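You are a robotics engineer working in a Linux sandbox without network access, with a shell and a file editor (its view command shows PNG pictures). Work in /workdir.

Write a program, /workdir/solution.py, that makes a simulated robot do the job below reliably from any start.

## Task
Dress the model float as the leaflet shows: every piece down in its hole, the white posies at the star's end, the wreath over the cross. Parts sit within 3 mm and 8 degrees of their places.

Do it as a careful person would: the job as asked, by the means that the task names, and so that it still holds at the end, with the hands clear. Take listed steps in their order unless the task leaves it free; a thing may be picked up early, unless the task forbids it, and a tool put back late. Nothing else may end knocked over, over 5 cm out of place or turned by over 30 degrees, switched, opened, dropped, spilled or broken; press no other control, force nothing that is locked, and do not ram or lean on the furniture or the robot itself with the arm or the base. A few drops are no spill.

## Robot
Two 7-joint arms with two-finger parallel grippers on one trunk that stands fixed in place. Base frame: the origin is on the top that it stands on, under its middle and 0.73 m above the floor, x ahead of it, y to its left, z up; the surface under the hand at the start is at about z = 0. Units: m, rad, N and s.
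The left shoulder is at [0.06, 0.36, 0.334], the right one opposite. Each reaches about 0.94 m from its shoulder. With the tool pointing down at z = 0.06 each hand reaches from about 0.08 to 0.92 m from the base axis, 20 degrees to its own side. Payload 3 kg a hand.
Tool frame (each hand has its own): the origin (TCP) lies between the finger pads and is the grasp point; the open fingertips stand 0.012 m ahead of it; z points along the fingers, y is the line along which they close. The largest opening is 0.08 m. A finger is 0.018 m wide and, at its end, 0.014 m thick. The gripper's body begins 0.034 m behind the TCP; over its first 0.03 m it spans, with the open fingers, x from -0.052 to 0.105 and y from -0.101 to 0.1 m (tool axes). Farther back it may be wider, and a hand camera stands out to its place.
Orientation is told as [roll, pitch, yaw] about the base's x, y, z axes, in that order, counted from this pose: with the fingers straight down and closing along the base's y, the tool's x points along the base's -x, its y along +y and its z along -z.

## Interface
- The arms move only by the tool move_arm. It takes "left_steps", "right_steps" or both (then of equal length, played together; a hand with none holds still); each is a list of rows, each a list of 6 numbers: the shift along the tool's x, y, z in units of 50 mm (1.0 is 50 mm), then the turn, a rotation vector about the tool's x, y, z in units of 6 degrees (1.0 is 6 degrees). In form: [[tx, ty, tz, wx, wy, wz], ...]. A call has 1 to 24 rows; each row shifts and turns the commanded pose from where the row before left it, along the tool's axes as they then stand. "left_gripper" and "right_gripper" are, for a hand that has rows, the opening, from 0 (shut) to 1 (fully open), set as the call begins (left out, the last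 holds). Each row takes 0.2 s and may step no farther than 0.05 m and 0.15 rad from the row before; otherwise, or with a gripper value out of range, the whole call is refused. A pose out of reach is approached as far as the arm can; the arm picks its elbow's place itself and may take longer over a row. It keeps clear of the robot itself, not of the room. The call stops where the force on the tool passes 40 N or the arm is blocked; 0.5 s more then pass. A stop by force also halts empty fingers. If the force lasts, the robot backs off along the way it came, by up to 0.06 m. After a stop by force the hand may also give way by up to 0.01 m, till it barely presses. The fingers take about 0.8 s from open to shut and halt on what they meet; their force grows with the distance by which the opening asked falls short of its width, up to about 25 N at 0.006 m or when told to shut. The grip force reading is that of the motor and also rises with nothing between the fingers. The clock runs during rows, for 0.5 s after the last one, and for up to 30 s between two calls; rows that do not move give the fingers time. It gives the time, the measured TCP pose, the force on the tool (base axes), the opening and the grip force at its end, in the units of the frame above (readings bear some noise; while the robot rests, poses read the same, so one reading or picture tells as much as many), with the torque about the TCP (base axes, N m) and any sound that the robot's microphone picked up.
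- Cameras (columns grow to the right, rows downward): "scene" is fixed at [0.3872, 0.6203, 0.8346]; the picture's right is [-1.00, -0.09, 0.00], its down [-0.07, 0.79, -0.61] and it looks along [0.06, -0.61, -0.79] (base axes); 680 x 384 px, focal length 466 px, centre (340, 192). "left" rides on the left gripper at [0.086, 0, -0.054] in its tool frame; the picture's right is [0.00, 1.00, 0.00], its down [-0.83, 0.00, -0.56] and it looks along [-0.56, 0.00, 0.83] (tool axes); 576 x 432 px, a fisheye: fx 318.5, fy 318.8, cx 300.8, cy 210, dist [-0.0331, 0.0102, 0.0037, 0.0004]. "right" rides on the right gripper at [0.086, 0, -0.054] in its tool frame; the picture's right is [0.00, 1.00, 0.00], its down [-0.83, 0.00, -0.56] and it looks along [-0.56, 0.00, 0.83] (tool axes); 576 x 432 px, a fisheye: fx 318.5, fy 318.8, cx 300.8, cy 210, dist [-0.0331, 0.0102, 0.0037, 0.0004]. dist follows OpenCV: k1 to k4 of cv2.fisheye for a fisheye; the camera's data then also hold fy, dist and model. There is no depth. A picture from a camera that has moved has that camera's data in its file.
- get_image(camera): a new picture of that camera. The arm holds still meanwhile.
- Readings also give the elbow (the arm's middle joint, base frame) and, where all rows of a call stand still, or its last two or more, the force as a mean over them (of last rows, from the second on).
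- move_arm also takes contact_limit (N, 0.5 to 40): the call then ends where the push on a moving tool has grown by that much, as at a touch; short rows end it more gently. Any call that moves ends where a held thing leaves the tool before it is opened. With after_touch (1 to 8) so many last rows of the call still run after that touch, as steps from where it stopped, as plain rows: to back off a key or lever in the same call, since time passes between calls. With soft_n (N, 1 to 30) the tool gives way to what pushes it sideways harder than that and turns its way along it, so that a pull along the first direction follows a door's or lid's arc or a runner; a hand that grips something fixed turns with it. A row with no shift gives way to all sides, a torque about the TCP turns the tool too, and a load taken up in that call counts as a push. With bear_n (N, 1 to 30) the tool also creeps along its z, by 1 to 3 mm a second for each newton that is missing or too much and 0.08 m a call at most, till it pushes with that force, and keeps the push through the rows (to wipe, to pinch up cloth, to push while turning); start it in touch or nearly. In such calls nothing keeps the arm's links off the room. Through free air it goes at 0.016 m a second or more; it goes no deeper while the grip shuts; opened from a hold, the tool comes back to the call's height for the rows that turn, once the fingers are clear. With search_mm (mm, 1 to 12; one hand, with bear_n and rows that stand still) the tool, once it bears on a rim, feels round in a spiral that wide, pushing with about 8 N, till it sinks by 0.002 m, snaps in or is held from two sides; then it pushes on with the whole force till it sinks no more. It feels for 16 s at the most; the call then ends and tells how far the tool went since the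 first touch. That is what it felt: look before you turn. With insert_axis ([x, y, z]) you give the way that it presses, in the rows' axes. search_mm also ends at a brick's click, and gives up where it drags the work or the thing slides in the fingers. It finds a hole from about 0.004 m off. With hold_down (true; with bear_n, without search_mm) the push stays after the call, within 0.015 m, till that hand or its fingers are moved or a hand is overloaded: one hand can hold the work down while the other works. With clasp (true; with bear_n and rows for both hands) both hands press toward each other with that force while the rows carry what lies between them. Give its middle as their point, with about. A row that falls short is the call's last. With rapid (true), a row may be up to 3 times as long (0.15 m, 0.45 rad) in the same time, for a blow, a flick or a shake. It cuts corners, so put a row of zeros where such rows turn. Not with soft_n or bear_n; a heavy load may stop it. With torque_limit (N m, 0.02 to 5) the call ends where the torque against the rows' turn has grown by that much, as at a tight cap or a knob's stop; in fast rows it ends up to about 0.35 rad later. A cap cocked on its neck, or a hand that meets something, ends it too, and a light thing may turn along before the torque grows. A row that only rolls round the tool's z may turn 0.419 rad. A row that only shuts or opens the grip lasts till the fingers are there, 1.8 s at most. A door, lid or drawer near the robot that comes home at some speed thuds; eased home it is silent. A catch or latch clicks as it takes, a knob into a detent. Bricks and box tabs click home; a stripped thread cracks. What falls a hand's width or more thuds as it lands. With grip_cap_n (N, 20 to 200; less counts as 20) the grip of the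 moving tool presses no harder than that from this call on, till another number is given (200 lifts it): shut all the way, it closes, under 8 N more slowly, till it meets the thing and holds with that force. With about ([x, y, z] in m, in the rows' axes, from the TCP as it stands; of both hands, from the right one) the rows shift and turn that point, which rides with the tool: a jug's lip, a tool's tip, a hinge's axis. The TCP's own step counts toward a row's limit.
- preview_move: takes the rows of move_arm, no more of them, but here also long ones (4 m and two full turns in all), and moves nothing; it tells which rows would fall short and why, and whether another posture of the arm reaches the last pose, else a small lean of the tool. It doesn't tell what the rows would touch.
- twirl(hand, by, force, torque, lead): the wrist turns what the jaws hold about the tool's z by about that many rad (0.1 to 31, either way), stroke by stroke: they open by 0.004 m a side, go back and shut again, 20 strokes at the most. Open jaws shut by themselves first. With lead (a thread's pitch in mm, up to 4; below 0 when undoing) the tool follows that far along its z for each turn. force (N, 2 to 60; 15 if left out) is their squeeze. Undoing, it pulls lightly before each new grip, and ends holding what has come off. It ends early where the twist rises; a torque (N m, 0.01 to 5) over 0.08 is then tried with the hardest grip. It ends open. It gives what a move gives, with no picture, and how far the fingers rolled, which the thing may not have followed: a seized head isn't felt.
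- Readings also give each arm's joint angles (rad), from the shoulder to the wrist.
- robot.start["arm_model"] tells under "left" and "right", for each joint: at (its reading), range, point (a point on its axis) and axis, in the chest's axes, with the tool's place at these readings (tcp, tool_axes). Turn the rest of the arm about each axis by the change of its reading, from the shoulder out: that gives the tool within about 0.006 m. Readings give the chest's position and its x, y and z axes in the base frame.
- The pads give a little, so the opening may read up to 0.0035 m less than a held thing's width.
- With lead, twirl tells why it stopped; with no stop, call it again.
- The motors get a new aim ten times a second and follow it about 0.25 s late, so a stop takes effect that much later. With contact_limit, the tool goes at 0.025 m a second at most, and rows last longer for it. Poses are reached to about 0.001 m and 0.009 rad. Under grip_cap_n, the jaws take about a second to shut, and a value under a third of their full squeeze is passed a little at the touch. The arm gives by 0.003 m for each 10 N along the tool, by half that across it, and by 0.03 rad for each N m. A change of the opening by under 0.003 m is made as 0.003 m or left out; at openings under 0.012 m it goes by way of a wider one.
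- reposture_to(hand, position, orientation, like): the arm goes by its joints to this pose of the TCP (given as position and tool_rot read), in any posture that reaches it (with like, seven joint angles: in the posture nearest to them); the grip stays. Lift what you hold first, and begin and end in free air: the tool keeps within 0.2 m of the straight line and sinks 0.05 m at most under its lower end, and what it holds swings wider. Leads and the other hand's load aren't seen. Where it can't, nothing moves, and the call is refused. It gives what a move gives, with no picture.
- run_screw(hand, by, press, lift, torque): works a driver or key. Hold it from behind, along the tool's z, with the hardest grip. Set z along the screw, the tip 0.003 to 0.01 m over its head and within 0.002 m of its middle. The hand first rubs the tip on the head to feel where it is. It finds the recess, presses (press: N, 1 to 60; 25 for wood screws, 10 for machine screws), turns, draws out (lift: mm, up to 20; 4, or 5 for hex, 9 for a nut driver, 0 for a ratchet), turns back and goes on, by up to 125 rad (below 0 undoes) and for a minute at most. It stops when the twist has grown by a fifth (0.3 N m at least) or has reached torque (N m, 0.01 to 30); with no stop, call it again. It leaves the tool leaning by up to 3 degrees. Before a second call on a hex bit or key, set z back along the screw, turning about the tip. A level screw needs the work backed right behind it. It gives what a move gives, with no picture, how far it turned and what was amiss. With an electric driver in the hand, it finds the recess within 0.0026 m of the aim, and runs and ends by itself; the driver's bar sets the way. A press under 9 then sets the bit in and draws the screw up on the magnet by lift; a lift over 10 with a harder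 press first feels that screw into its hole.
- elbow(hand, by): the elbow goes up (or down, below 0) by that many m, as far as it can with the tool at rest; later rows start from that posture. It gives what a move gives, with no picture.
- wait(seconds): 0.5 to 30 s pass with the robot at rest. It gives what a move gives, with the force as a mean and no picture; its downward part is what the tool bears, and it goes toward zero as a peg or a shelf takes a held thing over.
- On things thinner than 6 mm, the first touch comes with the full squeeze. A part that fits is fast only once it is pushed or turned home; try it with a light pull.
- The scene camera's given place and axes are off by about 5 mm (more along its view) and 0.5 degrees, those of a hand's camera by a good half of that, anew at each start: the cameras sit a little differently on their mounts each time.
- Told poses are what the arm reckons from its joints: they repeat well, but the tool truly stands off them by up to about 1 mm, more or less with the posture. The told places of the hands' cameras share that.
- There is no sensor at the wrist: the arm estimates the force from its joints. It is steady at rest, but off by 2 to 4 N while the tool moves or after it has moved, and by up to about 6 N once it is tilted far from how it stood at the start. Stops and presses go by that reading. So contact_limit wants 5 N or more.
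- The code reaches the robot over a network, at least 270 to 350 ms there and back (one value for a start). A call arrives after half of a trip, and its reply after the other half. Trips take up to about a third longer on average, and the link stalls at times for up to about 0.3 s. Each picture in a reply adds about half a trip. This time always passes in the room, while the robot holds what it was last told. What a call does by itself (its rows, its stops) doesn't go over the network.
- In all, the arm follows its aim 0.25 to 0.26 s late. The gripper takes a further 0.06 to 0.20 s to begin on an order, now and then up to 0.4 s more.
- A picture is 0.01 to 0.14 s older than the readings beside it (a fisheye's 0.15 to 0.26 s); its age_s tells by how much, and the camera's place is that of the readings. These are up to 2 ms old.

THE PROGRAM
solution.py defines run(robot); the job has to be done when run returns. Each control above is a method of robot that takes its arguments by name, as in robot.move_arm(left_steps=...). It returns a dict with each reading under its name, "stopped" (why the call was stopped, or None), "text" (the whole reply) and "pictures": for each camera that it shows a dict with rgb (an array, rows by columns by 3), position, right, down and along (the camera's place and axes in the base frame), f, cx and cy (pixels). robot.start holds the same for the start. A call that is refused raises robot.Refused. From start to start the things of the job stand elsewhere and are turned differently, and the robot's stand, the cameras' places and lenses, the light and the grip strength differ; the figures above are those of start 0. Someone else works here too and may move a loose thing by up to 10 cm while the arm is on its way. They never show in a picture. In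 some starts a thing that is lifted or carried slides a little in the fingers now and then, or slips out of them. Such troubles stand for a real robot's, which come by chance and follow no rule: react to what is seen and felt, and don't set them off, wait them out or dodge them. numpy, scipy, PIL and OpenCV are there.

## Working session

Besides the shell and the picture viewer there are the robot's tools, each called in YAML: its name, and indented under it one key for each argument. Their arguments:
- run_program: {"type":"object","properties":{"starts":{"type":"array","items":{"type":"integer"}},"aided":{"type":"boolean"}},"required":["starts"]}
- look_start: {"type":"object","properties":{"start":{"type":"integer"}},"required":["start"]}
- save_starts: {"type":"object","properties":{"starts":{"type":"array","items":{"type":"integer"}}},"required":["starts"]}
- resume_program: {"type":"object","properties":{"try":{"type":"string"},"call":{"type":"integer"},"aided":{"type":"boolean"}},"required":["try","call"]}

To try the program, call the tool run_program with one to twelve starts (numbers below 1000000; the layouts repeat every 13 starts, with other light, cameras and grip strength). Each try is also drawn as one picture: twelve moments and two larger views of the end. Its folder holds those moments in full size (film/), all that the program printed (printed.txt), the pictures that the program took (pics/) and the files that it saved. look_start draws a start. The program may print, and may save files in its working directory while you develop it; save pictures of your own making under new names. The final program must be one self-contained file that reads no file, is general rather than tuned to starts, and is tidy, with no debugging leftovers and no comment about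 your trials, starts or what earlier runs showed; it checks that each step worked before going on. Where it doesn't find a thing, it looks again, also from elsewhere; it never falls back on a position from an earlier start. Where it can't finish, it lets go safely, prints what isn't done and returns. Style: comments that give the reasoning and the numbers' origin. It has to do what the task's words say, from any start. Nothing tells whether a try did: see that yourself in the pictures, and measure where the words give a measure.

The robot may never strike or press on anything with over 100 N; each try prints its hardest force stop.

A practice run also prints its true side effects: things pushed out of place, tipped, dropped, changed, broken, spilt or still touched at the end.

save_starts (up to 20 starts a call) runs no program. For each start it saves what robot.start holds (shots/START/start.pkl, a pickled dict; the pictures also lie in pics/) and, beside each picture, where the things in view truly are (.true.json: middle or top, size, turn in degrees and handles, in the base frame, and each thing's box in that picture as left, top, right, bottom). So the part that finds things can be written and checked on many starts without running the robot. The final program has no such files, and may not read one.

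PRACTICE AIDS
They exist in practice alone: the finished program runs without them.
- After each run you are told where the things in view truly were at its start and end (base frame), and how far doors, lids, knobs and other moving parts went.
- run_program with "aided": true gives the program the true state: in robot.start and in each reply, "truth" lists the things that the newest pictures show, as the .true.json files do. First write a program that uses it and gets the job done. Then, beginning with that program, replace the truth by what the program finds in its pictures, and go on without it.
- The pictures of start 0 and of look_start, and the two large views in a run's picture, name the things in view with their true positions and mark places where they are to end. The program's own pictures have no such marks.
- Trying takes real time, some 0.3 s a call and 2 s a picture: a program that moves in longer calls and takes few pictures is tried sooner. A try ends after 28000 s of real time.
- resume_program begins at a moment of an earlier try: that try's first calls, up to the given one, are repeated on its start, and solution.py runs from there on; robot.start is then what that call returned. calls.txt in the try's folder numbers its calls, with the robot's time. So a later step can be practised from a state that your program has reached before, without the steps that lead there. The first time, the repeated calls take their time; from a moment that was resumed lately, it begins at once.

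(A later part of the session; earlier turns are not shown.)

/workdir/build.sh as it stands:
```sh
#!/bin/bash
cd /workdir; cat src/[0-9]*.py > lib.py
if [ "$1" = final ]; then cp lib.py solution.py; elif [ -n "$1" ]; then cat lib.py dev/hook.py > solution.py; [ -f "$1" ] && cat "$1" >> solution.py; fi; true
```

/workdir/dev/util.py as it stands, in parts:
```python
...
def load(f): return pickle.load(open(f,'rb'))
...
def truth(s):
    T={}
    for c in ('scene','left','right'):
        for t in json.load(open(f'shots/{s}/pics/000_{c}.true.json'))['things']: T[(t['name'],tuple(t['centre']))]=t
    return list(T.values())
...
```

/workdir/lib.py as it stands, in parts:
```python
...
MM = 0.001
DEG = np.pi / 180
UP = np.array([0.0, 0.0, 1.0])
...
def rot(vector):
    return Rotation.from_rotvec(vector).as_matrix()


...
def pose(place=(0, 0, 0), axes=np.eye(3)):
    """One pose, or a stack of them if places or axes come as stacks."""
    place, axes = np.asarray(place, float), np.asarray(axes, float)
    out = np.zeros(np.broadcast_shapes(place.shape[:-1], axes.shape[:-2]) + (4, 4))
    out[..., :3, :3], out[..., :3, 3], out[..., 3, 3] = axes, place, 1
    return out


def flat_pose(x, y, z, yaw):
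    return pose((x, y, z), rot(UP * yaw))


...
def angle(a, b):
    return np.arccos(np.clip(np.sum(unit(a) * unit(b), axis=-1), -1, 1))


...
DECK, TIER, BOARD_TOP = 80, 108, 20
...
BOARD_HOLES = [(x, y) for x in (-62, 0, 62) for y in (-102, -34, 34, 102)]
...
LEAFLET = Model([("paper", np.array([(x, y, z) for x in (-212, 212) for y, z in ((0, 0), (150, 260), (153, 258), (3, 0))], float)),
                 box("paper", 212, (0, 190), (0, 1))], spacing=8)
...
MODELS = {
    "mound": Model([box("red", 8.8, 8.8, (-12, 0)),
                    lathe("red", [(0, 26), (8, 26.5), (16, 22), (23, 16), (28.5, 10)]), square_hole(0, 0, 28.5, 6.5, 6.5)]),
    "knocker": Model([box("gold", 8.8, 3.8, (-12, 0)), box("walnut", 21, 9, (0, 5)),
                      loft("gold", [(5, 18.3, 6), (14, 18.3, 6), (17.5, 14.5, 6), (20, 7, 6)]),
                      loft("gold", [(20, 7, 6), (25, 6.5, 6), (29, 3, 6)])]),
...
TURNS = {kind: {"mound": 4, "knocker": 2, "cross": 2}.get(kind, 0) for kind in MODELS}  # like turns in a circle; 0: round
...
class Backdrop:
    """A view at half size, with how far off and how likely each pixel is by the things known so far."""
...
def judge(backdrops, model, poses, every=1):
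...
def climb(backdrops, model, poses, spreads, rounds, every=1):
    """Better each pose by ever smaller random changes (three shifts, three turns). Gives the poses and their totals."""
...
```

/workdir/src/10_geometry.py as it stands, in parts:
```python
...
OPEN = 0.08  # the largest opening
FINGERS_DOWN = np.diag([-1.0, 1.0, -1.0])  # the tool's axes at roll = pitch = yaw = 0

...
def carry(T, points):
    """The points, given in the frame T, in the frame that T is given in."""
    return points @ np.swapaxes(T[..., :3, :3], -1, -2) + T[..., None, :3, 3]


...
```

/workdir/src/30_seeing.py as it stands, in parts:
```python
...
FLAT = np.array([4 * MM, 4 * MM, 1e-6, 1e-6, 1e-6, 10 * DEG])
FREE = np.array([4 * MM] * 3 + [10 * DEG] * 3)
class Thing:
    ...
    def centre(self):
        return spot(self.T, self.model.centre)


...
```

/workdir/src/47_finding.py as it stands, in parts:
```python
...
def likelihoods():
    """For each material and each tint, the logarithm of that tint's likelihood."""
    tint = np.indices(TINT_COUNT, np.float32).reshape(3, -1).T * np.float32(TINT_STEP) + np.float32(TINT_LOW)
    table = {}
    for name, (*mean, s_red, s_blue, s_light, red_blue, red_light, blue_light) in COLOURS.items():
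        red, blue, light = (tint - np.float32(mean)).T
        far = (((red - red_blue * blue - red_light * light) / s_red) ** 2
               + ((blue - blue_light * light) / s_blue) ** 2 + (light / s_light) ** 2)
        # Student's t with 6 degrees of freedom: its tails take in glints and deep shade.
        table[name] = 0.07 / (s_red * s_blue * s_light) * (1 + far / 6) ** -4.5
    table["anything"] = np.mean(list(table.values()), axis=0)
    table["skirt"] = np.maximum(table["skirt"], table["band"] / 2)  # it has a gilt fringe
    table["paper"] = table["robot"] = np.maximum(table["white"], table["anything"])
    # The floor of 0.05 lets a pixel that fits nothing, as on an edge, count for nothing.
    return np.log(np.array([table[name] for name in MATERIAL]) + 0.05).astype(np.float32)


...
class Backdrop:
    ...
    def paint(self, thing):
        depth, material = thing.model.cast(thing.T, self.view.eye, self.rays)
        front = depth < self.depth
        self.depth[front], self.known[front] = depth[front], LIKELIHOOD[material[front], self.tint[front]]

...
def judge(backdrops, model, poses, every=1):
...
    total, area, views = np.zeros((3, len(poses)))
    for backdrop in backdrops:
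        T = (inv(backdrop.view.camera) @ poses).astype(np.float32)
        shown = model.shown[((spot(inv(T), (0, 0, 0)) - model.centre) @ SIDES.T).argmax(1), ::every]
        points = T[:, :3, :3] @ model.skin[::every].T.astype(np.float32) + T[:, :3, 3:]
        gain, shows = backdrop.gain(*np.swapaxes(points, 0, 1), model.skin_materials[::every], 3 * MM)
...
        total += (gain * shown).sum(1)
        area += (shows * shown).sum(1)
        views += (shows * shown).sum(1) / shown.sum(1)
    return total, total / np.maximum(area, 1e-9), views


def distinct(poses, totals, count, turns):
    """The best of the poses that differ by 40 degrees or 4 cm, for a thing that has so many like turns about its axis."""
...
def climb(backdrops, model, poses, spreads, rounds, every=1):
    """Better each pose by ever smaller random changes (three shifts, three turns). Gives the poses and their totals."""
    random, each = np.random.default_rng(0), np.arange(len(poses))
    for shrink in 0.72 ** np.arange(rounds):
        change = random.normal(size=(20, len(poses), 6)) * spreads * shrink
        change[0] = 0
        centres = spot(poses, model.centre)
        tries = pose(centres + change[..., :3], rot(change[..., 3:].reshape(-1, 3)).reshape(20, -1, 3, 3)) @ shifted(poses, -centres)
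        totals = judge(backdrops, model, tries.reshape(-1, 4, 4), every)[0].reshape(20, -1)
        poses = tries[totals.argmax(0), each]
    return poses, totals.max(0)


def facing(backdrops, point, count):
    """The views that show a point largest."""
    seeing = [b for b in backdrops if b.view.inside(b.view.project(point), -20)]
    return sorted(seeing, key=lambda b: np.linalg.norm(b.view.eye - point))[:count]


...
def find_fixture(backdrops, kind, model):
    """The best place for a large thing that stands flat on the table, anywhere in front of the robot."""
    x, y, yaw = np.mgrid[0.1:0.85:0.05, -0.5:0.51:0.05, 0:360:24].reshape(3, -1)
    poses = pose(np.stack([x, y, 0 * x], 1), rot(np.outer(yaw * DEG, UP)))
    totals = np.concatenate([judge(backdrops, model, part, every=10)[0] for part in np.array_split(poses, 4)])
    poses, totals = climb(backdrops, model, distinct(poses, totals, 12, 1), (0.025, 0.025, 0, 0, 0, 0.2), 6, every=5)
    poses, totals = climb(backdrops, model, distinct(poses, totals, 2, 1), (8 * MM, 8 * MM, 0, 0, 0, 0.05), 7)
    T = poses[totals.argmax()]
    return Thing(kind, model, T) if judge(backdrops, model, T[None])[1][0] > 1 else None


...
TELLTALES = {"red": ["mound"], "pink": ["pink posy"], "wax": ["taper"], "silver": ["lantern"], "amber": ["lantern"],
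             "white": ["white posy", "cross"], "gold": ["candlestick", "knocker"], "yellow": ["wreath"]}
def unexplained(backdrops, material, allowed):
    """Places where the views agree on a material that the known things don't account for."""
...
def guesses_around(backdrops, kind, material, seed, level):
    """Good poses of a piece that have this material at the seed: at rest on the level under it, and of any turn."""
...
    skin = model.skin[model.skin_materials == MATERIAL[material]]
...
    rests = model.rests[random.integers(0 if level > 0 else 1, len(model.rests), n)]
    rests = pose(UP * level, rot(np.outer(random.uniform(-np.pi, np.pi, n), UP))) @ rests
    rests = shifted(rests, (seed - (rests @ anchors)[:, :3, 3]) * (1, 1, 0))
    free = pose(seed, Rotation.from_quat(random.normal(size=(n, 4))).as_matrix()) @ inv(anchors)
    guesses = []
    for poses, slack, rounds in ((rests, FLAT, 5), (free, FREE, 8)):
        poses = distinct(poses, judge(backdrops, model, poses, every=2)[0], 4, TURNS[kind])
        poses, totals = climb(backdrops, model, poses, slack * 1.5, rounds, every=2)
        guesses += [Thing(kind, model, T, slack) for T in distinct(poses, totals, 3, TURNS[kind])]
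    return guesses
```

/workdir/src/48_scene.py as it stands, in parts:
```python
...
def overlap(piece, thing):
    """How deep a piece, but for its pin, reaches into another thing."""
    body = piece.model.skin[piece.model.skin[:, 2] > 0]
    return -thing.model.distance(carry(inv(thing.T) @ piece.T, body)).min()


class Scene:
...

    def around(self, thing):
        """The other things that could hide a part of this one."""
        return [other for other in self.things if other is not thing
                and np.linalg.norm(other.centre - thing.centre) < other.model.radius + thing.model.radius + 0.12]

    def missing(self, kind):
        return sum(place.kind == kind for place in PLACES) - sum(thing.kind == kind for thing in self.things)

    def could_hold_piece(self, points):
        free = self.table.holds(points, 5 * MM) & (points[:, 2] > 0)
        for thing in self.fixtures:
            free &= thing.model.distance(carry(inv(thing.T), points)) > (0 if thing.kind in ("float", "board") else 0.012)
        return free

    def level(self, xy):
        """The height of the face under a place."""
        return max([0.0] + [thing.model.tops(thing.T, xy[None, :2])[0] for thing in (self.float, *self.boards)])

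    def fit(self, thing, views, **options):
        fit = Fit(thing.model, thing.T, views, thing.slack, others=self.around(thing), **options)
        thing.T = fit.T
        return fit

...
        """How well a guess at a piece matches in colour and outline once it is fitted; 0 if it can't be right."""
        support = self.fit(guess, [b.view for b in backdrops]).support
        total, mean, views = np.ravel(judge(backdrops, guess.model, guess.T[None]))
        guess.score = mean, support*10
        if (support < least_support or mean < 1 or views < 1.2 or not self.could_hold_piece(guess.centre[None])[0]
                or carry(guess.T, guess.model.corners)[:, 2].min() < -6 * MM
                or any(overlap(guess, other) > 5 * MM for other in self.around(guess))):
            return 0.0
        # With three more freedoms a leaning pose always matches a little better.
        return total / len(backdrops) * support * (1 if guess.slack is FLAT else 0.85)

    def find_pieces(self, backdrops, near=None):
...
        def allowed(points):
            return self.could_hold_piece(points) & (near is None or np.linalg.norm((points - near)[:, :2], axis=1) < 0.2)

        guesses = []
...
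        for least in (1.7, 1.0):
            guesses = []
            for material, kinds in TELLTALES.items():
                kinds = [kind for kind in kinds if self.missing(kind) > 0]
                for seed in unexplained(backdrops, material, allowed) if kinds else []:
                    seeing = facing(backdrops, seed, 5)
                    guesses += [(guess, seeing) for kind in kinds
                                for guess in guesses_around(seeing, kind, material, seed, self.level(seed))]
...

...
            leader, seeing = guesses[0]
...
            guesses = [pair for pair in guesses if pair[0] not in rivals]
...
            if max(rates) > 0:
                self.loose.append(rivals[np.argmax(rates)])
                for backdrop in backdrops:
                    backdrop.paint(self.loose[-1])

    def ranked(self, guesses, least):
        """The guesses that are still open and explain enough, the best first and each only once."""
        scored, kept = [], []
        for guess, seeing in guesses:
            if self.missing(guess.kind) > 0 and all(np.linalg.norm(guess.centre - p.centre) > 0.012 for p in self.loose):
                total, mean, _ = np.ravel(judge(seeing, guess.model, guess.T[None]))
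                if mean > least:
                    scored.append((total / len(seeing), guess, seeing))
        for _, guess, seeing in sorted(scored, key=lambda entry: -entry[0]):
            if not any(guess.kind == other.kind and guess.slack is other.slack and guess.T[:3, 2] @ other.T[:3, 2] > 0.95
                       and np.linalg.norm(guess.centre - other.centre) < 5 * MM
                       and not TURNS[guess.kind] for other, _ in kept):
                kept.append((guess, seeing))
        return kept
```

View /workdir/pics/a.png

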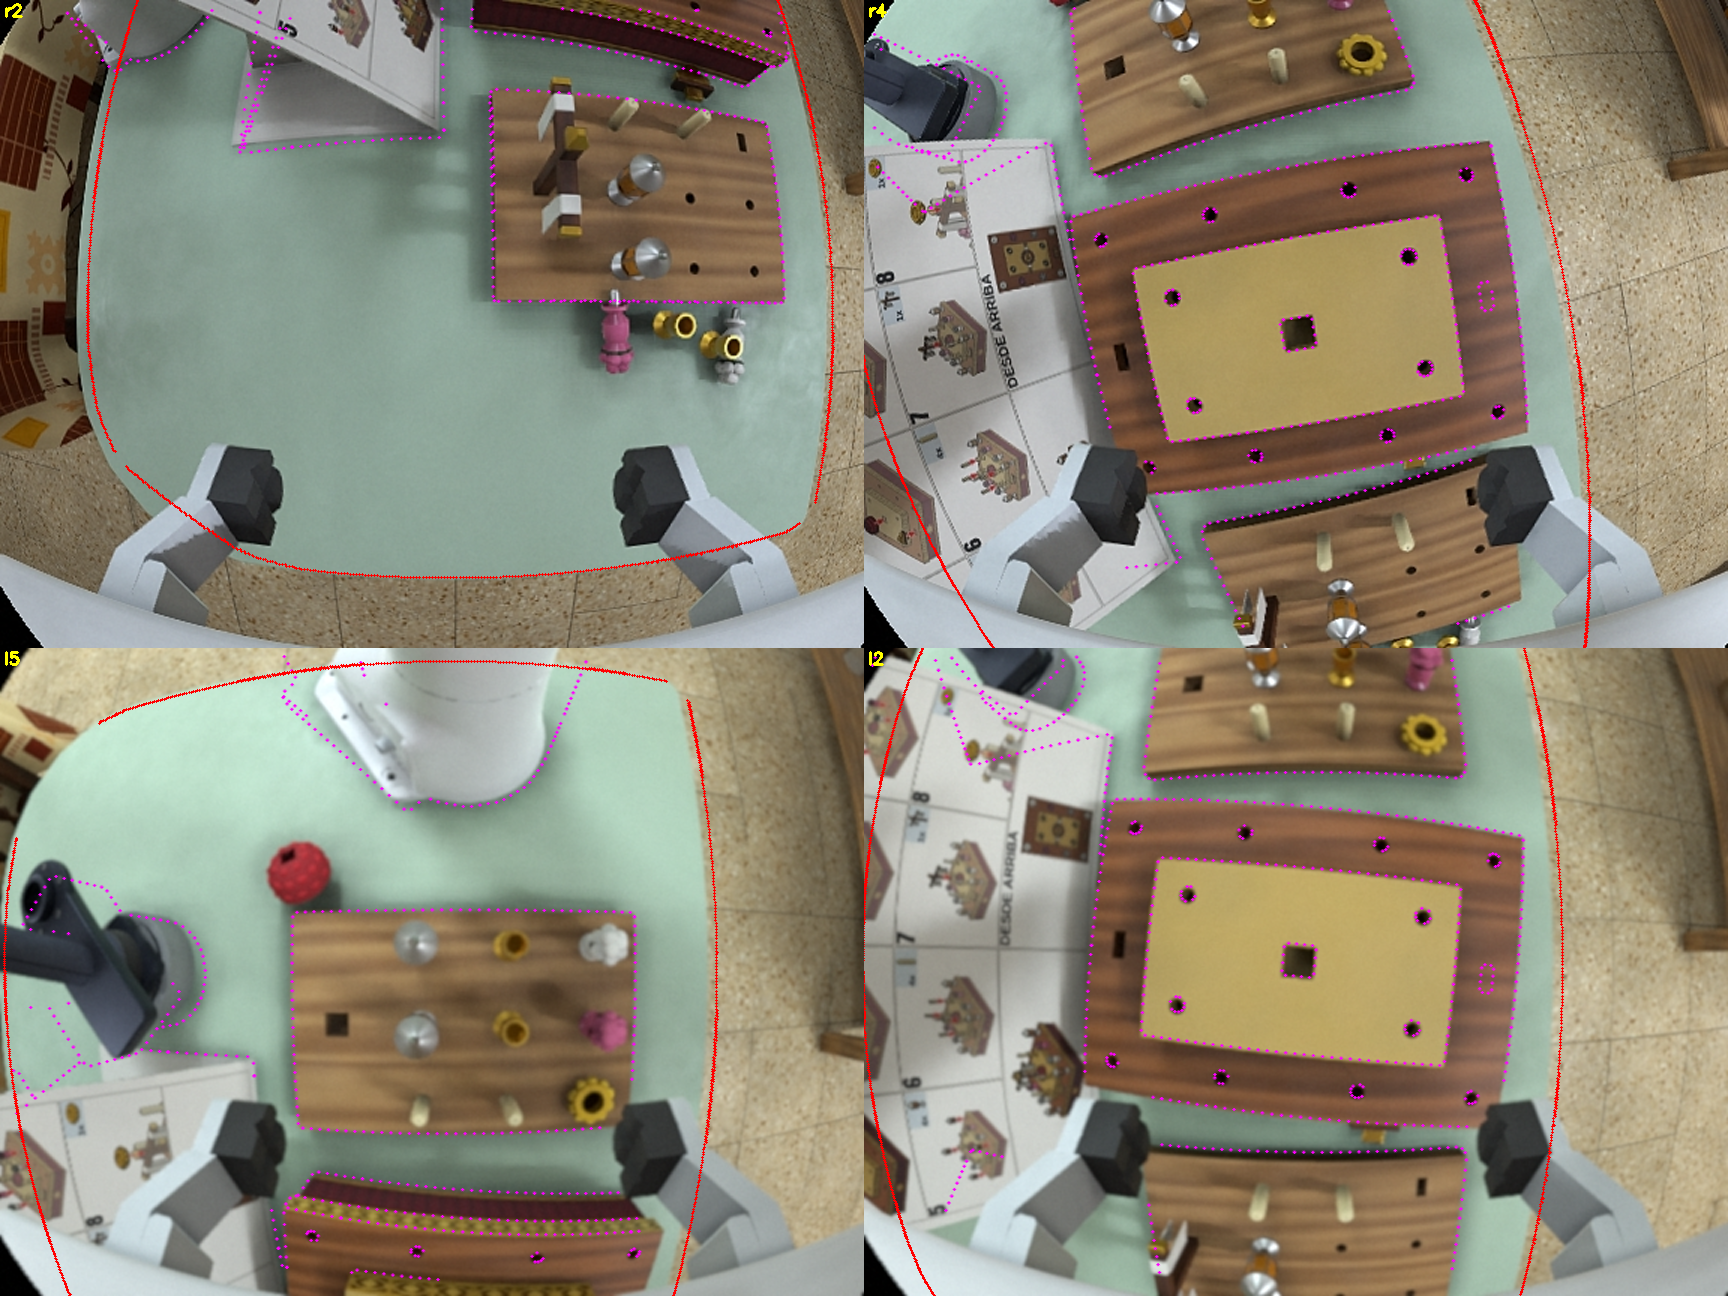

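```bash
cd /workdir && python3 - <<'E'
s=open('src/47_finding.py').read()
s=s.replace('''        total += (gain * shown).sum(1)
        area += (shows * shown).sum(1)
        views += (shows * shown).sum(1) / shown.sum(1)
''','''        shown = shown / (points * points).sum(1)
        total += (gain * shown).sum(1)
        area += (shows * shown).sum(1)
        views += (shows * shown).sum(1) / shown.sum(1)
''').replace('''"""For each pose: the gain summed over the skin that shows, and how many whole views that skin comes to."""''','''"""For each pose: the gain summed over the solid angle that shows, its mean, and how many whole views that is."""''')
s=s.replace("anchors = pose(skin[random.integers(len(skin), size=(2, n))].mean(0))","anchors = pose(skin[random.integers(len(skin), size=n)])")
s=s.replace("np.random.default_rng(0), 200\n","np.random.default_rng(0), 400\n")
open('src/47_finding.py','w').write(s)
s=open('src/48_scene.py').read()
i=s.index('    def find_pieces('); j=s.index('    def ranked(')
s=s[:i]+'''    def find_pieces(self, backdrops, near=None):
        """Add the missing pieces that the views show: those in the boards' holes first, then those anywhere."""
        def allowed(points):
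            return self.could_hold_piece(points) & (near is None or np.linalg.norm((points - near)[:, :2], axis=1) < 0.2)

        guesses = []
        for board, hole in itertools.product(self.boards, BOARD_HOLES):
            T = board.T @ pose(np.array([*hole, BOARD_TOP]) * MM)
            if seeing := facing(backdrops, T[:3, 3], 5):
                guesses += [(Thing(kind, model, T), seeing) for kind, model in MODELS.items()]
        self.accept(guesses, backdrops, 1.5, 0.5)
        for least in (1.7, 1.0):
            guesses = []
            for material, kinds in TELLTALES.items():
                kinds = [kind for kind in kinds if self.missing(kind) > 0]
                for seed in unexplained(backdrops, material, allowed) if kinds else []:
                    seeing = facing(backdrops, seed, 5)
                    guesses += [(guess, seeing) for kind in kinds
                                for guess in guesses_around(seeing, kind, material, seed, self.level(seed))]
            self.accept(guesses, backdrops, least, 0.33)

    def accept(self, guesses, backdrops, least_gain, least_support):
        """Take the clearest guess against its rivals, let it explain its pixels away, and go on with the next."""
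        while guesses := self.ranked(guesses, least_gain):
            leader, seeing = guesses[0]
            rivals = [guess for guess, _ in guesses if np.linalg.norm(guess.centre - leader.centre) < 0.025][:6]
            guesses = [pair for pair in guesses if pair[0] not in rivals]
            rates = [self.rate(guess, seeing, least_support) for guess in rivals]
            if max(rates) > 0:
                self.loose.append(rivals[np.argmax(rates)])
                for backdrop in backdrops:
                    backdrop.paint(self.loose[-1])

'''+s[j:]
s=s.replace("def rate(self, guess, backdrops):","def rate(self, guess, backdrops, least_support):").replace("support < 0.33","support < least_support")
open('src/48_scene.py','w').write(s)
E
./build.sh; export OMP_NUM_THREADS=1 OPENBLAS_NUM_THREADS=1; (python3 -m dev.f2 0 1 2 3 4 5 6 >/dev/null & python3 -m dev.f2 7 8 22 10 11 12 > /dev/null; wait);  python3 -m dev.f3 q 0 1 2 3 4 5 6 > /tmp/o1 &  python3 -m dev.f3 q 7 8 22 10 11 12 > /tmp/o2; wait; cat /tmp/o1 /tmp/o2; python3 -c "
from dev.util import *
for s in SURV:
    S=load(f'/tmp/found{s}.pkl')[0]; print(s,S.leaflet.T[:2,3]*1e3,yaw(S.leaflet.T).round(),end='; ')
"
```

```text
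t 6.5   lantern      [252. 102.  31.] tilt 91 [2.  5.8] (no truth)
0 missing {} unmatched truth [] lowest [1.76 1.96 2.18]
t 7.8   candlestick  [261.  26.  11.] tilt 94 [2.6 4.2] (no truth)
1 missing {} unmatched truth [] lowest [1.98 2.14 2.33]
t 10.0   lantern      [112. 219.  12.] tilt 88 [2.1 5.2] (no truth)
  candlestick  [150. 276.  11.] tilt 94 [2.8 5.5] (no truth)
2 missing {} unmatched truth [] lowest [1.79 2.06 2.25]
t 8.8   lantern      [211. 325.  12.] tilt 88 [2.2 5.9] (no truth)
3 missing {} unmatched truth [] lowest [1.76 1.96 2.17]
t 11.9   lantern      [ 454. -160.   46.] tilt 31 [2.5 6.4] ** lantern [-1.6  0.8  5.1] tilt30
  white posy   [ 408. -332.   20.] tilt 123 [2.3 3.6] (no truth)
4 missing {} unmatched truth [('white posy', [0.663, -0.297, 0.013])] lowest [2.06 2.31 2.33]
t 9.0   lantern      [108. 228.  12.] tilt 88 [1.8 5.8] (no truth)
5 missing {} unmatched truth [] lowest [1.82 2.1  2.29]
t 12.6   white posy   [298.  73.  35.] tilt 0 [2.  4.2] ** white posy [-2.   1.4  8.3] tilt47
  lantern      [270.  23.  79.] tilt 157 [1.5 4.7] (no truth)
6 missing {} unmatched truth [] lowest [1.48 1.96 2.22]
t 6.4 7 missing {} unmatched truth [] lowest [2.02 2.13 2.28]
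t 8.5 8 missing {} unmatched truth [] lowest [2.13 2.14 2.25]
t 5.4   lantern      [119. 204.  12.] tilt 88 [2.2 5.7] (no truth)
  candlestick  [131. 263.  11.] tilt 94 [2.8 7.3] (no truth)
  candlestick  [ 731. -255.   11.] tilt 94 [2.7 6.8] ** candlestick [ 0.8 -3.2 -0.3] tilt93
  candlestick  [ 654. -308.   26.] tilt 0 [2.1 7.4] ** candlestick [-0.1 -3.1  0. ] tilt0
22 missing {} unmatched truth [] lowest [1.78 2.09 2.12]
t 8.8   lantern      [ 461. -163.   51.] tilt 24 [2.4 6.2] ** lantern [-1.   1.1  4.4] tilt24
  lantern      [127. 220.  14.] tilt 92 [2.3 6.2] (no truth)
  knocker      [750. -62.  17.] tilt 70 [1.2 4.7] ** knocker [-4.3 -2.3  7.7] tilt97
10 missing {} unmatched truth [] lowest [1.25 2.2  2.31]
t 5.6   candlestick  [145. 264.  11.] tilt 94 [2.8 6.3] (no truth)
  knocker      [706. -35.  20.] tilt 0 [1.7 3.6] ** knocker [-3.2  0.8 11.5] tilt97
11 missing {} unmatched truth [] lowest [1.66 2.13 2.28]
t 10.2   lantern      [120. 203.  13.] tilt 93 [2.5 6.5] (no truth)
  candlestick  [171. 293.  11.] tilt 94 [2.7 6.5] (no truth)
12 missing {} unmatched truth [] lowest [2.08 2.24 2.27]
0 [ 299.33 -172.67] 138.0; 1 [ 299.29 -184.19] 139.0; 2 [ 249.81 -159.31] 135.0; 3 [ 308.91 -178.26] 136.0; 10 [ 299.19 -191.56] 134.0; 11 [ 256.51 -133.87] 137.0; 12 [ 270.89 -149.59] 147.0; 22 [ 282.5 -178.3] 140.0; 4 [ 355.04 -216.97] 96.0; 5 [ 255.49 -166.87] 135.0; 6 [ 380.38 -159.27] 118.0; 7 [ 317.73 -181.97] 139.0; 8 [ 279.46 -114.56] 139.0; 
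```

```bash
cd /workdir && cat > dev/f6.py <<'E'
from dev.util import *
for s in (4,6):
    S,V,B=load(f'/tmp/prep{s}.pkl'); L=S.leaflet; S.leaflet=None
    B=[Backdrop(v,S.table,S.fixtures) for v in V]
    P,t=climb(B,LEAFLET,np.array([L.T,flat_pose(.29,-.18,0,135*DEG)]),(.01,.01,0,0,0,.05),8)
    for T in P: print(s,T[:2,3]*1e3,yaw(T).round(),np.ravel(judge(B,LEAFLET,T[None])),np.array([judge([b],LEAFLET,T[None])[0][0] for b in B]))
E
python3 -m dev.f6;  python3 -m dev.f5 10,754,-60 11,709,-36 6,252,19 6,300,70
```

```text
4 [ 355.04 -216.97] 96.0 [4.09 1.71 3.78] [ 0.3   0.    0.38  0.4   0.6   0.72  0.12  0.21  0.88  0.34  0.15 -0.01]
4 [ 289.51 -171.05] 130.0 [4.87 2.42 3.41] [ 0.38 -0.    0.46  0.48  0.67  0.75  0.21  0.27  1.01  0.31  0.2   0.12]
6 [ 361.82 -171.62] 124.0 [5.   1.98 3.71] [ 0.48  0.03  0.58  0.52  0.65  0.7   0.14  0.39  0.87  0.5   0.15 -0.01]
6 [ 314.81 -173.05] 137.0 [5.76 2.64 3.53] [0.55 0.06 0.68 0.55 0.67 0.88 0.2  0.44 0.98 0.46 0.22 0.06]
```

View /workdir/pics/a.png

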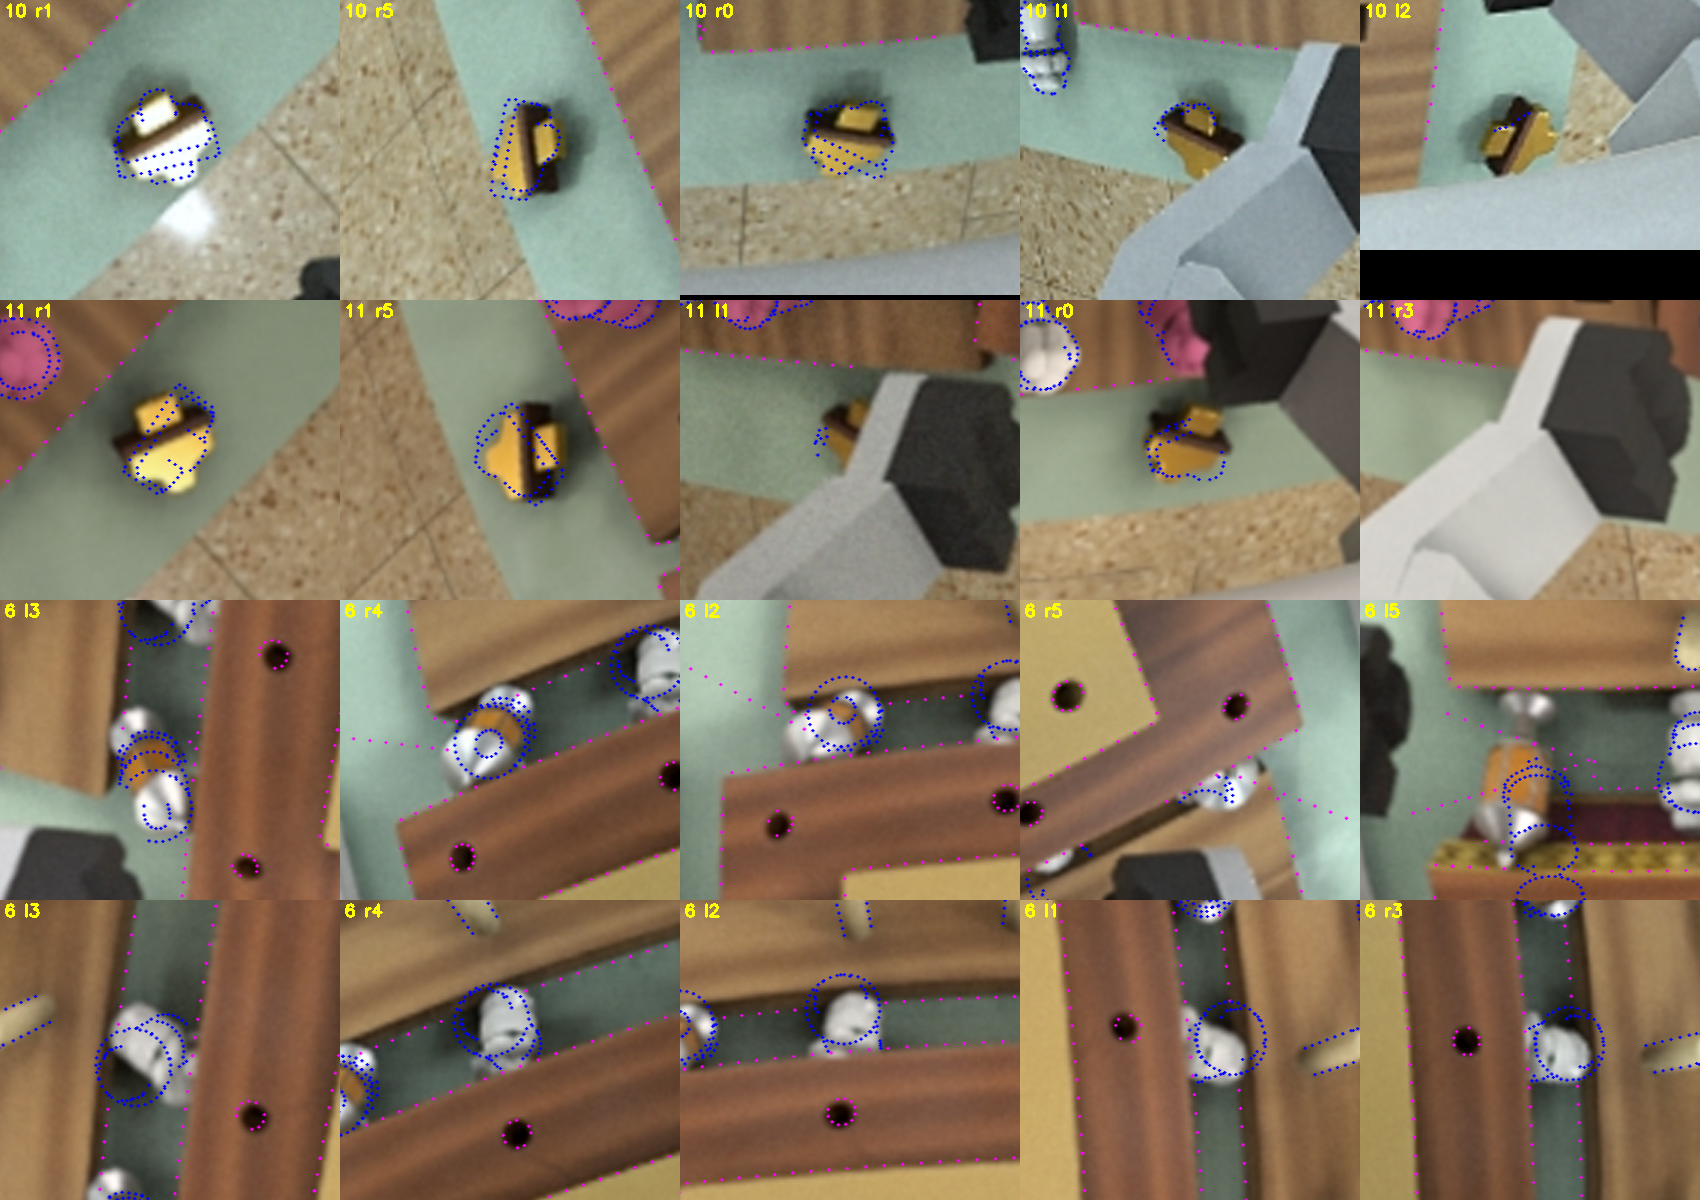

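```bash
cd /workdir && python3 - <<'E'
s=open('src/47_finding.py').read()
old=s[s.index('    poses, totals = climb(backdrops, model, distinct(poses, totals, 12, 1)'):s.index('    T = poses[totals.argmax()]')]
s=s.replace(old,'''    for count, spread, every in ((16, 0.025, 8), (5, 0.025, 5), (2, 0.012, 2), (1, 0.005, 1)):
        poses, totals = climb(backdrops, model, distinct(poses, totals, count, 1), spread * np.array([1, 1, 0, 0, 0, 7]), 5, every)
''')
open('src/47_finding.py','w').write(s)
E
./build.sh; cat > dev/f7.py <<'E'
from dev.util import *
for s in (10,11):
    S,V,B=load(f'/tmp/prep{s}.pkl'); t=[t for t in truth(s) if 'knock' in t['name']][0]; c=np.array(t['centre']); m=MODELS['knocker']
    see=facing(B,c,5); r=[r for r in m.rests if abs(r[2,2]+.12)<.05][0]
    P=flat_pose(*c[:2],0,0)@pose((0,0,0),rot(np.outer(np.arange(0,360,10)*DEG,UP)))@r
    tot=judge(see,m,P)[0]; g=Thing('knocker',m,P[tot.argmax()]); print('truth',tot.max(),S.rate(g,see,.3),g.score,[ (b.view.name,np.ravel(judge([b],m,g.T[None]))[1:]) for b in see])
    for seed in unexplained(B,'gold',lambda p:np.linalg.norm(p-c,axis=1)<.05):
        print('seed',seed*1e3)
        for g in guesses_around(see,'knocker','gold',seed,0): print('   ',g.slack is FLAT,g.centre*1e3,round(np.degrees(angle(g.T[:3,2],UP))),'%.4f'%judge(see,m,g.T[None])[0][0],'%.4f'%S.rate(g,see,.3),np.round(g.score,1))
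E
python3 -m dev.f7
```

```text
truth 0.026239465686542753 0.00459762496562419 (np.float64(1.6481868632446288), 8.12379855019574) [('r1', array([1.11, 1.  ])), ('r5', array([1.93, 1.  ])), ('r0', array([2., 1.])), ('l1', array([2.05, 0.26])), ('l2', array([1.69, 0.21]))]
seed [732. -66.  18.]
    True [750.02 -62.36  16.74] 136 0.0194 0.0015 [1.4 4.1]
    True [747.09 -63.29  20.5 ] 0 0.0237 0.0018 [1.2 4. ]
    True [748.29 -60.99  20.5 ] 0 0.0210 0.0017 [1.  4.8]
    False [751.65 -62.96  18.52] 99 0.0277 0.0000 [1.2 5. ]
    False [746.85 -60.47   2.57] 55 0.0252 0.0000 [1.4 4.5]
    False [753.46 -64.67  15.12] 114 0.0248 0.0000 [0.9 4.2]
seed [768. -66.  12.]
    True [749.57 -62.61  16.74] 136 0.0194 0.0015 [1.4 4.2]
    True [750.5  -59.18   8.49] 97 0.0209 0.0016 [1.1 3.8]
    True [750.42 -58.26   8.5 ] 97 0.0208 0.0016 [1.  4.1]
    False [751.88 -57.03   7.9 ] 102 0.0331 0.0019 [1.2 4.2]
    False [754.12 -61.2    5.01] 42 0.0264 0.0000 [1.3 4.8]
    False [751.91 -62.09  11.63] 70 0.0313 0.0019 [1.2 4.4]
seed [750. -42.  12.]
    True [749.72 -58.25   8.5 ] 97 0.0209 0.0000 [1.  3.6]
    True [745.13 -61.92  20.79] 45 0.0186 0.0017 [1.1 4.7]
    True [754.87 -58.18   8.5 ] 97 0.0218 0.0019 [1.1 4.9]
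    False [752.1  -63.06   8.08] 77 0.0306 0.0019 [1.2 4.7]
    False [750.48 -60.48   7.73] 56 0.0274 0.0000 [1.4 4.4]
    False [754.7  -57.81   8.79] 95 0.0318 0.0025 [1.3 4.9]
seed [738. -72.  42.]
    True [750.57 -62.14  16.74] 136 0.0200 0.0017 [1.5 4.4]
    True [744.15 -60.7   20.78] 45 0.0194 0.0016 [1.  4.7]
    True [741.36 -63.79  20.79] 45 0.0182 0.0000 [1. 4.]
    False [754.47 -62.84   9.9 ] 108 0.0279 0.0018 [1.3 4.2]
    False [745.46 -60.03   9.95] 54 0.0272 0.0000 [1.5 4.4]
    False [747.82 -62.11   9.8 ] 83 0.0180 0.0000 [1.4 4.7]
truth 0.04041954080520867 0.006158560745172848 (np.float64(2.089457681177472), 7.607298736490765) [('r1', array([2.11, 1.  ])), ('r5', array([2.06, 1.  ])), ('l1', array([0.67, 0.04])), ('r0', array([2.28, 0.73])), ('l3', array([1.98, 1.  ]))]
seed [702. -36.  30.]
    True [701.39 -36.37  20.78] 45 0.0313 0.0021 [1.3 4. ]
    True [704.7  -33.62  20.5 ] 0 0.0305 0.0020 [1.4 3.3]
    True [706.61 -35.8   20.5 ] 0 0.0328 0.0021 [1.5 3.4]
    False [708.19 -37.04   7.84] 93 0.0412 0.0000 [1.5 4.1]
    False [708.06 -33.64   5.23] 26 0.0410 0.0000 [1.9 4.1]
    False [703.74 -30.96   9.42] 47 0.0408 0.0000 [1.6 3.9]
seed [720. -48.   6.]
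    True [710.29 -35.74   8.5 ] 97 0.0404 0.0062 [2.1 7.6]
    True [706.49 -35.74  20.5 ] 0 0.0328 0.0021 [1.4 3.4]
    True [710.53 -33.36   8.5 ] 97 0.0323 0.0022 [1.2 4. ]
    False [708.39 -33.67   5.44] 47 0.0477 0.0000 [1.9 4.3]
    False [710.43 -34.46   7.55] 71 0.0363 0.0000 [1.5 4.3]
    False [708.18 -35.34   3.87] 31 0.0369 0.0000 [1.7 4. ]
seed [708. -18.   6.]
    True [699.27 -35.41  20.79] 45 0.0287 0.0016 [1.  4.2]
    True [701.35 -34.57  20.5 ] 0 0.0341 0.0021 [1.5 3.3]
    True [700.86 -37.67  20.79] 45 0.0254 0.0000 [1.2 3. ]
    False [711.73 -33.88   7.36] 33 0.0450 0.0000 [1.8 4.7]
    False [710.91 -36.18   3.62] 83 0.0405 0.0025 [1.5 4.2]
    False [708.84 -32.27   7.43] 62 0.0458 0.0000 [1.9 4.4]
seed [690. -36.   6.]
    True [707.96 -32.95   8.5 ] 97 0.0419 0.0062 [2.1 7.6]
    True [702.26 -32.96  20.5 ] 0 0.0302 0.0022 [1.5 3.6]
    True [706.58 -36.16  16.74] 136 0.0272 0.0018 [1.8 3.5]
    False [706.29 -33.62   8.52] 67 0.0494 0.0060 [2.2 7.3]
    False [709.94 -36.56  10.62] 84 0.0426 0.0000 [1.5 4.4]
    False [707.81 -34.75  10.31] 95 0.0430 0.0000 [1.7 4.3]
```

```bash
cd /workdir && python3 - <<'E'
s=open('src/47_finding.py').read()
s=s.replace('''    table["paper"] =''','''    table["walnut"] = np.maximum(table["walnut"], table["hole"])  # in shade it is black
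    for metal in ("gold", "silver"):
        table[metal] = np.maximum(table[metal], 4 * table["anything"] * (tint[:, 2] > 0.35) + 2 * (tint[:, 2] > 0.35))  # glints
    table["paper"] =''').replace('4 * table["anything"] * (tint[:, 2] > 0.35) + 2 * (tint[:, 2] > 0.35)','5 * (tint[:, 2] > 0.35)')
s=s.replace("    random, each = np.random.default_rng(0), np.arange(len(poses))\n","").replace("tries[totals.argmax(0), each]","tries[totals.argmax(0), np.arange(len(poses))]")
s=s.replace("model, random, n = MODELS[kind], np.random.default_rng(0), 400","model, n = MODELS[kind], 400").replace("random.","RANDOM.")
s=s.replace('''    for poses, slack, rounds in ((rests, FLAT, 5), (free, FREE, 8)):
        poses = distinct(poses, judge(backdrops, model, poses, every=2)[0], 4, TURNS[kind])''','''    for poses, slack, count, rounds in ((rests, FLAT, 10 if TURNS[kind] else 4, 5), (free, FREE, 4, 8)):
        poses = distinct(poses, judge(backdrops, model, poses, every=2)[0], count, TURNS[kind])''').replace("distinct(poses, totals, 3, TURNS[kind])","distinct(poses, totals, count, TURNS[kind])")
open('src/47_finding.py','w').write(s)
s=open('src/10_geometry.py').read()
s=s.replace("FINGERS_DOWN =","RANDOM = np.random.default_rng(0)\nFINGERS_DOWN =",1)
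open('src/10_geometry.py','w').write(s)
s=open('src/48_scene.py').read()
i=s.index('    def rate('); j=s.index('    def find_pieces(')
s=s[:i]+'''    def possible(self, guess):
        """Whether a piece can lie so: on the table, and not sunk in anything."""
        return (self.could_hold_piece(guess.centre[None])[0] and carry(guess.T, guess.model.corners)[:, 2].min() > -6 * MM
                and all(overlap(guess, other) < 5 * MM for other in self.around(guess, 0)))

    def rate(self, guess, backdrops):
        """How well a guess at a piece matches in colour and outline once it is fitted."""
        self.fit(guess, [b.view for b in backdrops])
        total, mean, views = np.ravel(judge(backdrops, guess.model, guess.T[None]))
        guess.score = mean, guess.support*10
        # With three more freedoms a leaning pose always matches a little better.
        return (mean > 1 and views > 1.2 and self.possible(guess)) * total * guess.support * (1 if guess.slack is FLAT else 0.85)

'''+s[j:]
i=s.index('            rivals = [guess'); j=s.index('    def ranked(')
s=s[:i]+'''            rivals = [guess for guess, _ in guesses if np.linalg.norm(guess.centre - leader.centre) < 0.025]
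            guesses = [pair for pair in guesses if pair[0] not in rivals]
            best, best_rate = None, 0
            for count, guess in enumerate(rivals[:30]):
                # A true pose has over 0.6 of its outline on edges as a rule; a false one that has the right colours, 0.4.
                if count >= 4 and best and best.support > 0.6:
                    break
                rate = self.rate(guess, seeing)
                if rate > best_rate and guess.support > least_support:
                    best, best_rate = guess, rate
            if best:
                self.loose.append(best)
                for backdrop in backdrops:
                    backdrop.paint(best)

'''+s[j:]
i=s.index('    def ranked(')
s=s[:i]+'''    def ranked(self, guesses, least):
        """The guesses that are still open and explain enough, the best first and each only once."""
        scored, kept = [], []
        for guess, seeing in guesses:
            if self.missing(guess.kind) > 0 and all(np.linalg.norm(guess.centre - p.centre) > 0.012 for p in self.loose):
                total, mean, _ = np.ravel(judge(seeing, guess.model, guess.T[None]))
                if mean > least:
                    scored.append((total / len(seeing) * (1 if guess.slack is FLAT else 0.8), guess, seeing))
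        for _, guess, seeing in sorted(scored, key=lambda entry: -entry[0]):
            if not any(guess.kind == other.kind and guess.slack is other.slack and guess.T[:3, 2] @ other.T[:3, 2] > 0.97
                       and np.linalg.norm(guess.centre - other.centre) < 3 * MM
                       and not (TURNS[guess.kind] and abs(guess.T[:3, 0] @ other.T[:3, 0]) < 0.97) for other, _ in kept):
                kept.append((guess, seeing))
        return kept
'''
s=s.replace("guesses_around(seeing, kind, material, seed, self.level(seed))]","guesses_around(seeing, kind, material, seed, self.level(seed)) if self.possible(guess)]")
s=s.replace("        thing.T = fit.T\n","        thing.T, thing.support = fit.T, fit.support\n")
s=s.replace("def around(self, thing):","def around(self, thing, reach=0.12):").replace("thing.model.radius + 0.12]","thing.model.radius + reach]")
open('src/48_scene.py','w').write(s)
E
./build.sh; export OMP_NUM_THREADS=1 OPENBLAS_NUM_THREADS=1; (python3 -m dev.f2 0 1 2 3 4 5 6 >/dev/null & python3 -m dev.f2 7 8 22 10 11 12 > /dev/null; wait);  python3 -m dev.f3 q 0 1 2 3 4 5 6 > /tmp/o1 &  python3 -m dev.f3 q 7 8 22 10 11 12 > /tmp/o2; wait; cat /tmp/o1 /tmp/o2; python3 -c "
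from dev.util import *
for s in SURV:
    S=load(f'/tmp/found{s}.pkl')[0]; print(s,S.leaflet.T[:2,3]*1e3,yaw(S.leaflet.T).round(),end='; ')
"
```

```text
t 5.7   lantern      [252. 104.  34.] tilt 91 [2. 6.] (no truth)
0 missing {} unmatched truth [] lowest [2.02 2.12 2.15]
t 7.2   candlestick  [261.  26.  11.] tilt 94 [2.6 4.2] (no truth)
1 missing {} unmatched truth [] lowest [2.1  2.14 2.38]
t 9.8   lantern      [111. 219.  12.] tilt 88 [2.  5.5] (no truth)
  candlestick  [150. 276.  11.] tilt 94 [2.8 5.5] (no truth)
2 missing {} unmatched truth [] lowest [1.98 2.28 2.28]
t 7.9   lantern      [211. 325.  12.] tilt 88 [2.2 6. ] (no truth)
3 missing {} unmatched truth [] lowest [1.92 2.21 2.32]
t 8.1   lantern      [ 454. -159.   46.] tilt 30 [2.5 7. ] ** lantern [-2.   1.6  5.4] tilt30
4 missing {} unmatched truth [] lowest [2.3  2.3  2.34]
t 7.5   lantern      [107. 228.  12.] tilt 88 [1.9 5.7] (no truth)
5 missing {} unmatched truth [] lowest [1.89 2.08 2.29]
t 8.0   lantern      [252.  19.  43.] tilt 31 [2.6 6.4] (no truth)
  white posy   [300.  71.  24.] tilt 57 [2.9 7.1] ** white posy [ 0.  -1.1 -3.1] tilt47
6 missing {} unmatched truth [] lowest [2.23 2.36 2.41]
t 6.3 7 missing {} unmatched truth [] lowest [2.08 2.26 2.27]
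t 9.5 8 missing {} unmatched truth [] lowest [2.15 2.18 2.26]
t 5.7   lantern      [120. 204.  12.] tilt 88 [2.2 5.9] (no truth)
  candlestick  [131. 263.  11.] tilt 94 [2.8 7.2] (no truth)
  candlestick  [ 731. -255.   11.] tilt 94 [2.7 6.8] ** candlestick [ 0.8 -3.2 -0.3] tilt93
  candlestick  [ 654. -308.   26.] tilt 0 [2.2 7.3] ** candlestick [-0.1 -3.1  0. ] tilt0
22 missing {} unmatched truth [] lowest [1.83 2.12 2.2 ]
t 7.5   lantern      [ 461. -163.   51.] tilt 24 [2.6 6.2] ** lantern [-1.1  1.2  4.4] tilt24
  lantern      [127. 221.  12.] tilt 88 [2.2 6.2] (no truth)
10 missing {} unmatched truth [] lowest [2.19 2.2  2.2 ]
t 5.1   candlestick  [145. 264.  11.] tilt 94 [2.8 6.4] (no truth)
11 missing {} unmatched truth [] lowest [2.13 2.28 2.33]
t 9.3   lantern      [120. 203.  14.] tilt 92 [2.3 6.5] (no truth)
  candlestick  [171. 293.  11.] tilt 94 [2.7 6.4] (no truth)
12 missing {} unmatched truth [] lowest [2.01 2.23 2.3 ]
0 [ 299.79 -172.68] 137.0; 1 [ 300.63 -183.6 ] 138.0; 2 [ 256.64 -167.23] 134.0; 3 [ 309.07 -179.39] 136.0; 10 [ 298.26 -187.78] 134.0; 11 [ 255.66 -133.46] 137.0; 12 [ 271.52 -150.82] 147.0; 22 [ 284.08 -179.01] 140.0; 4 [ 290.08 -176.05] 131.0; 5 [ 254.36 -166.43] 135.0; 6 [ 319.25 -173.75] 137.0; 7 [ 317.2  -180.02] 140.0; 8 [ 277.55 -122.16] 135.0; 
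```

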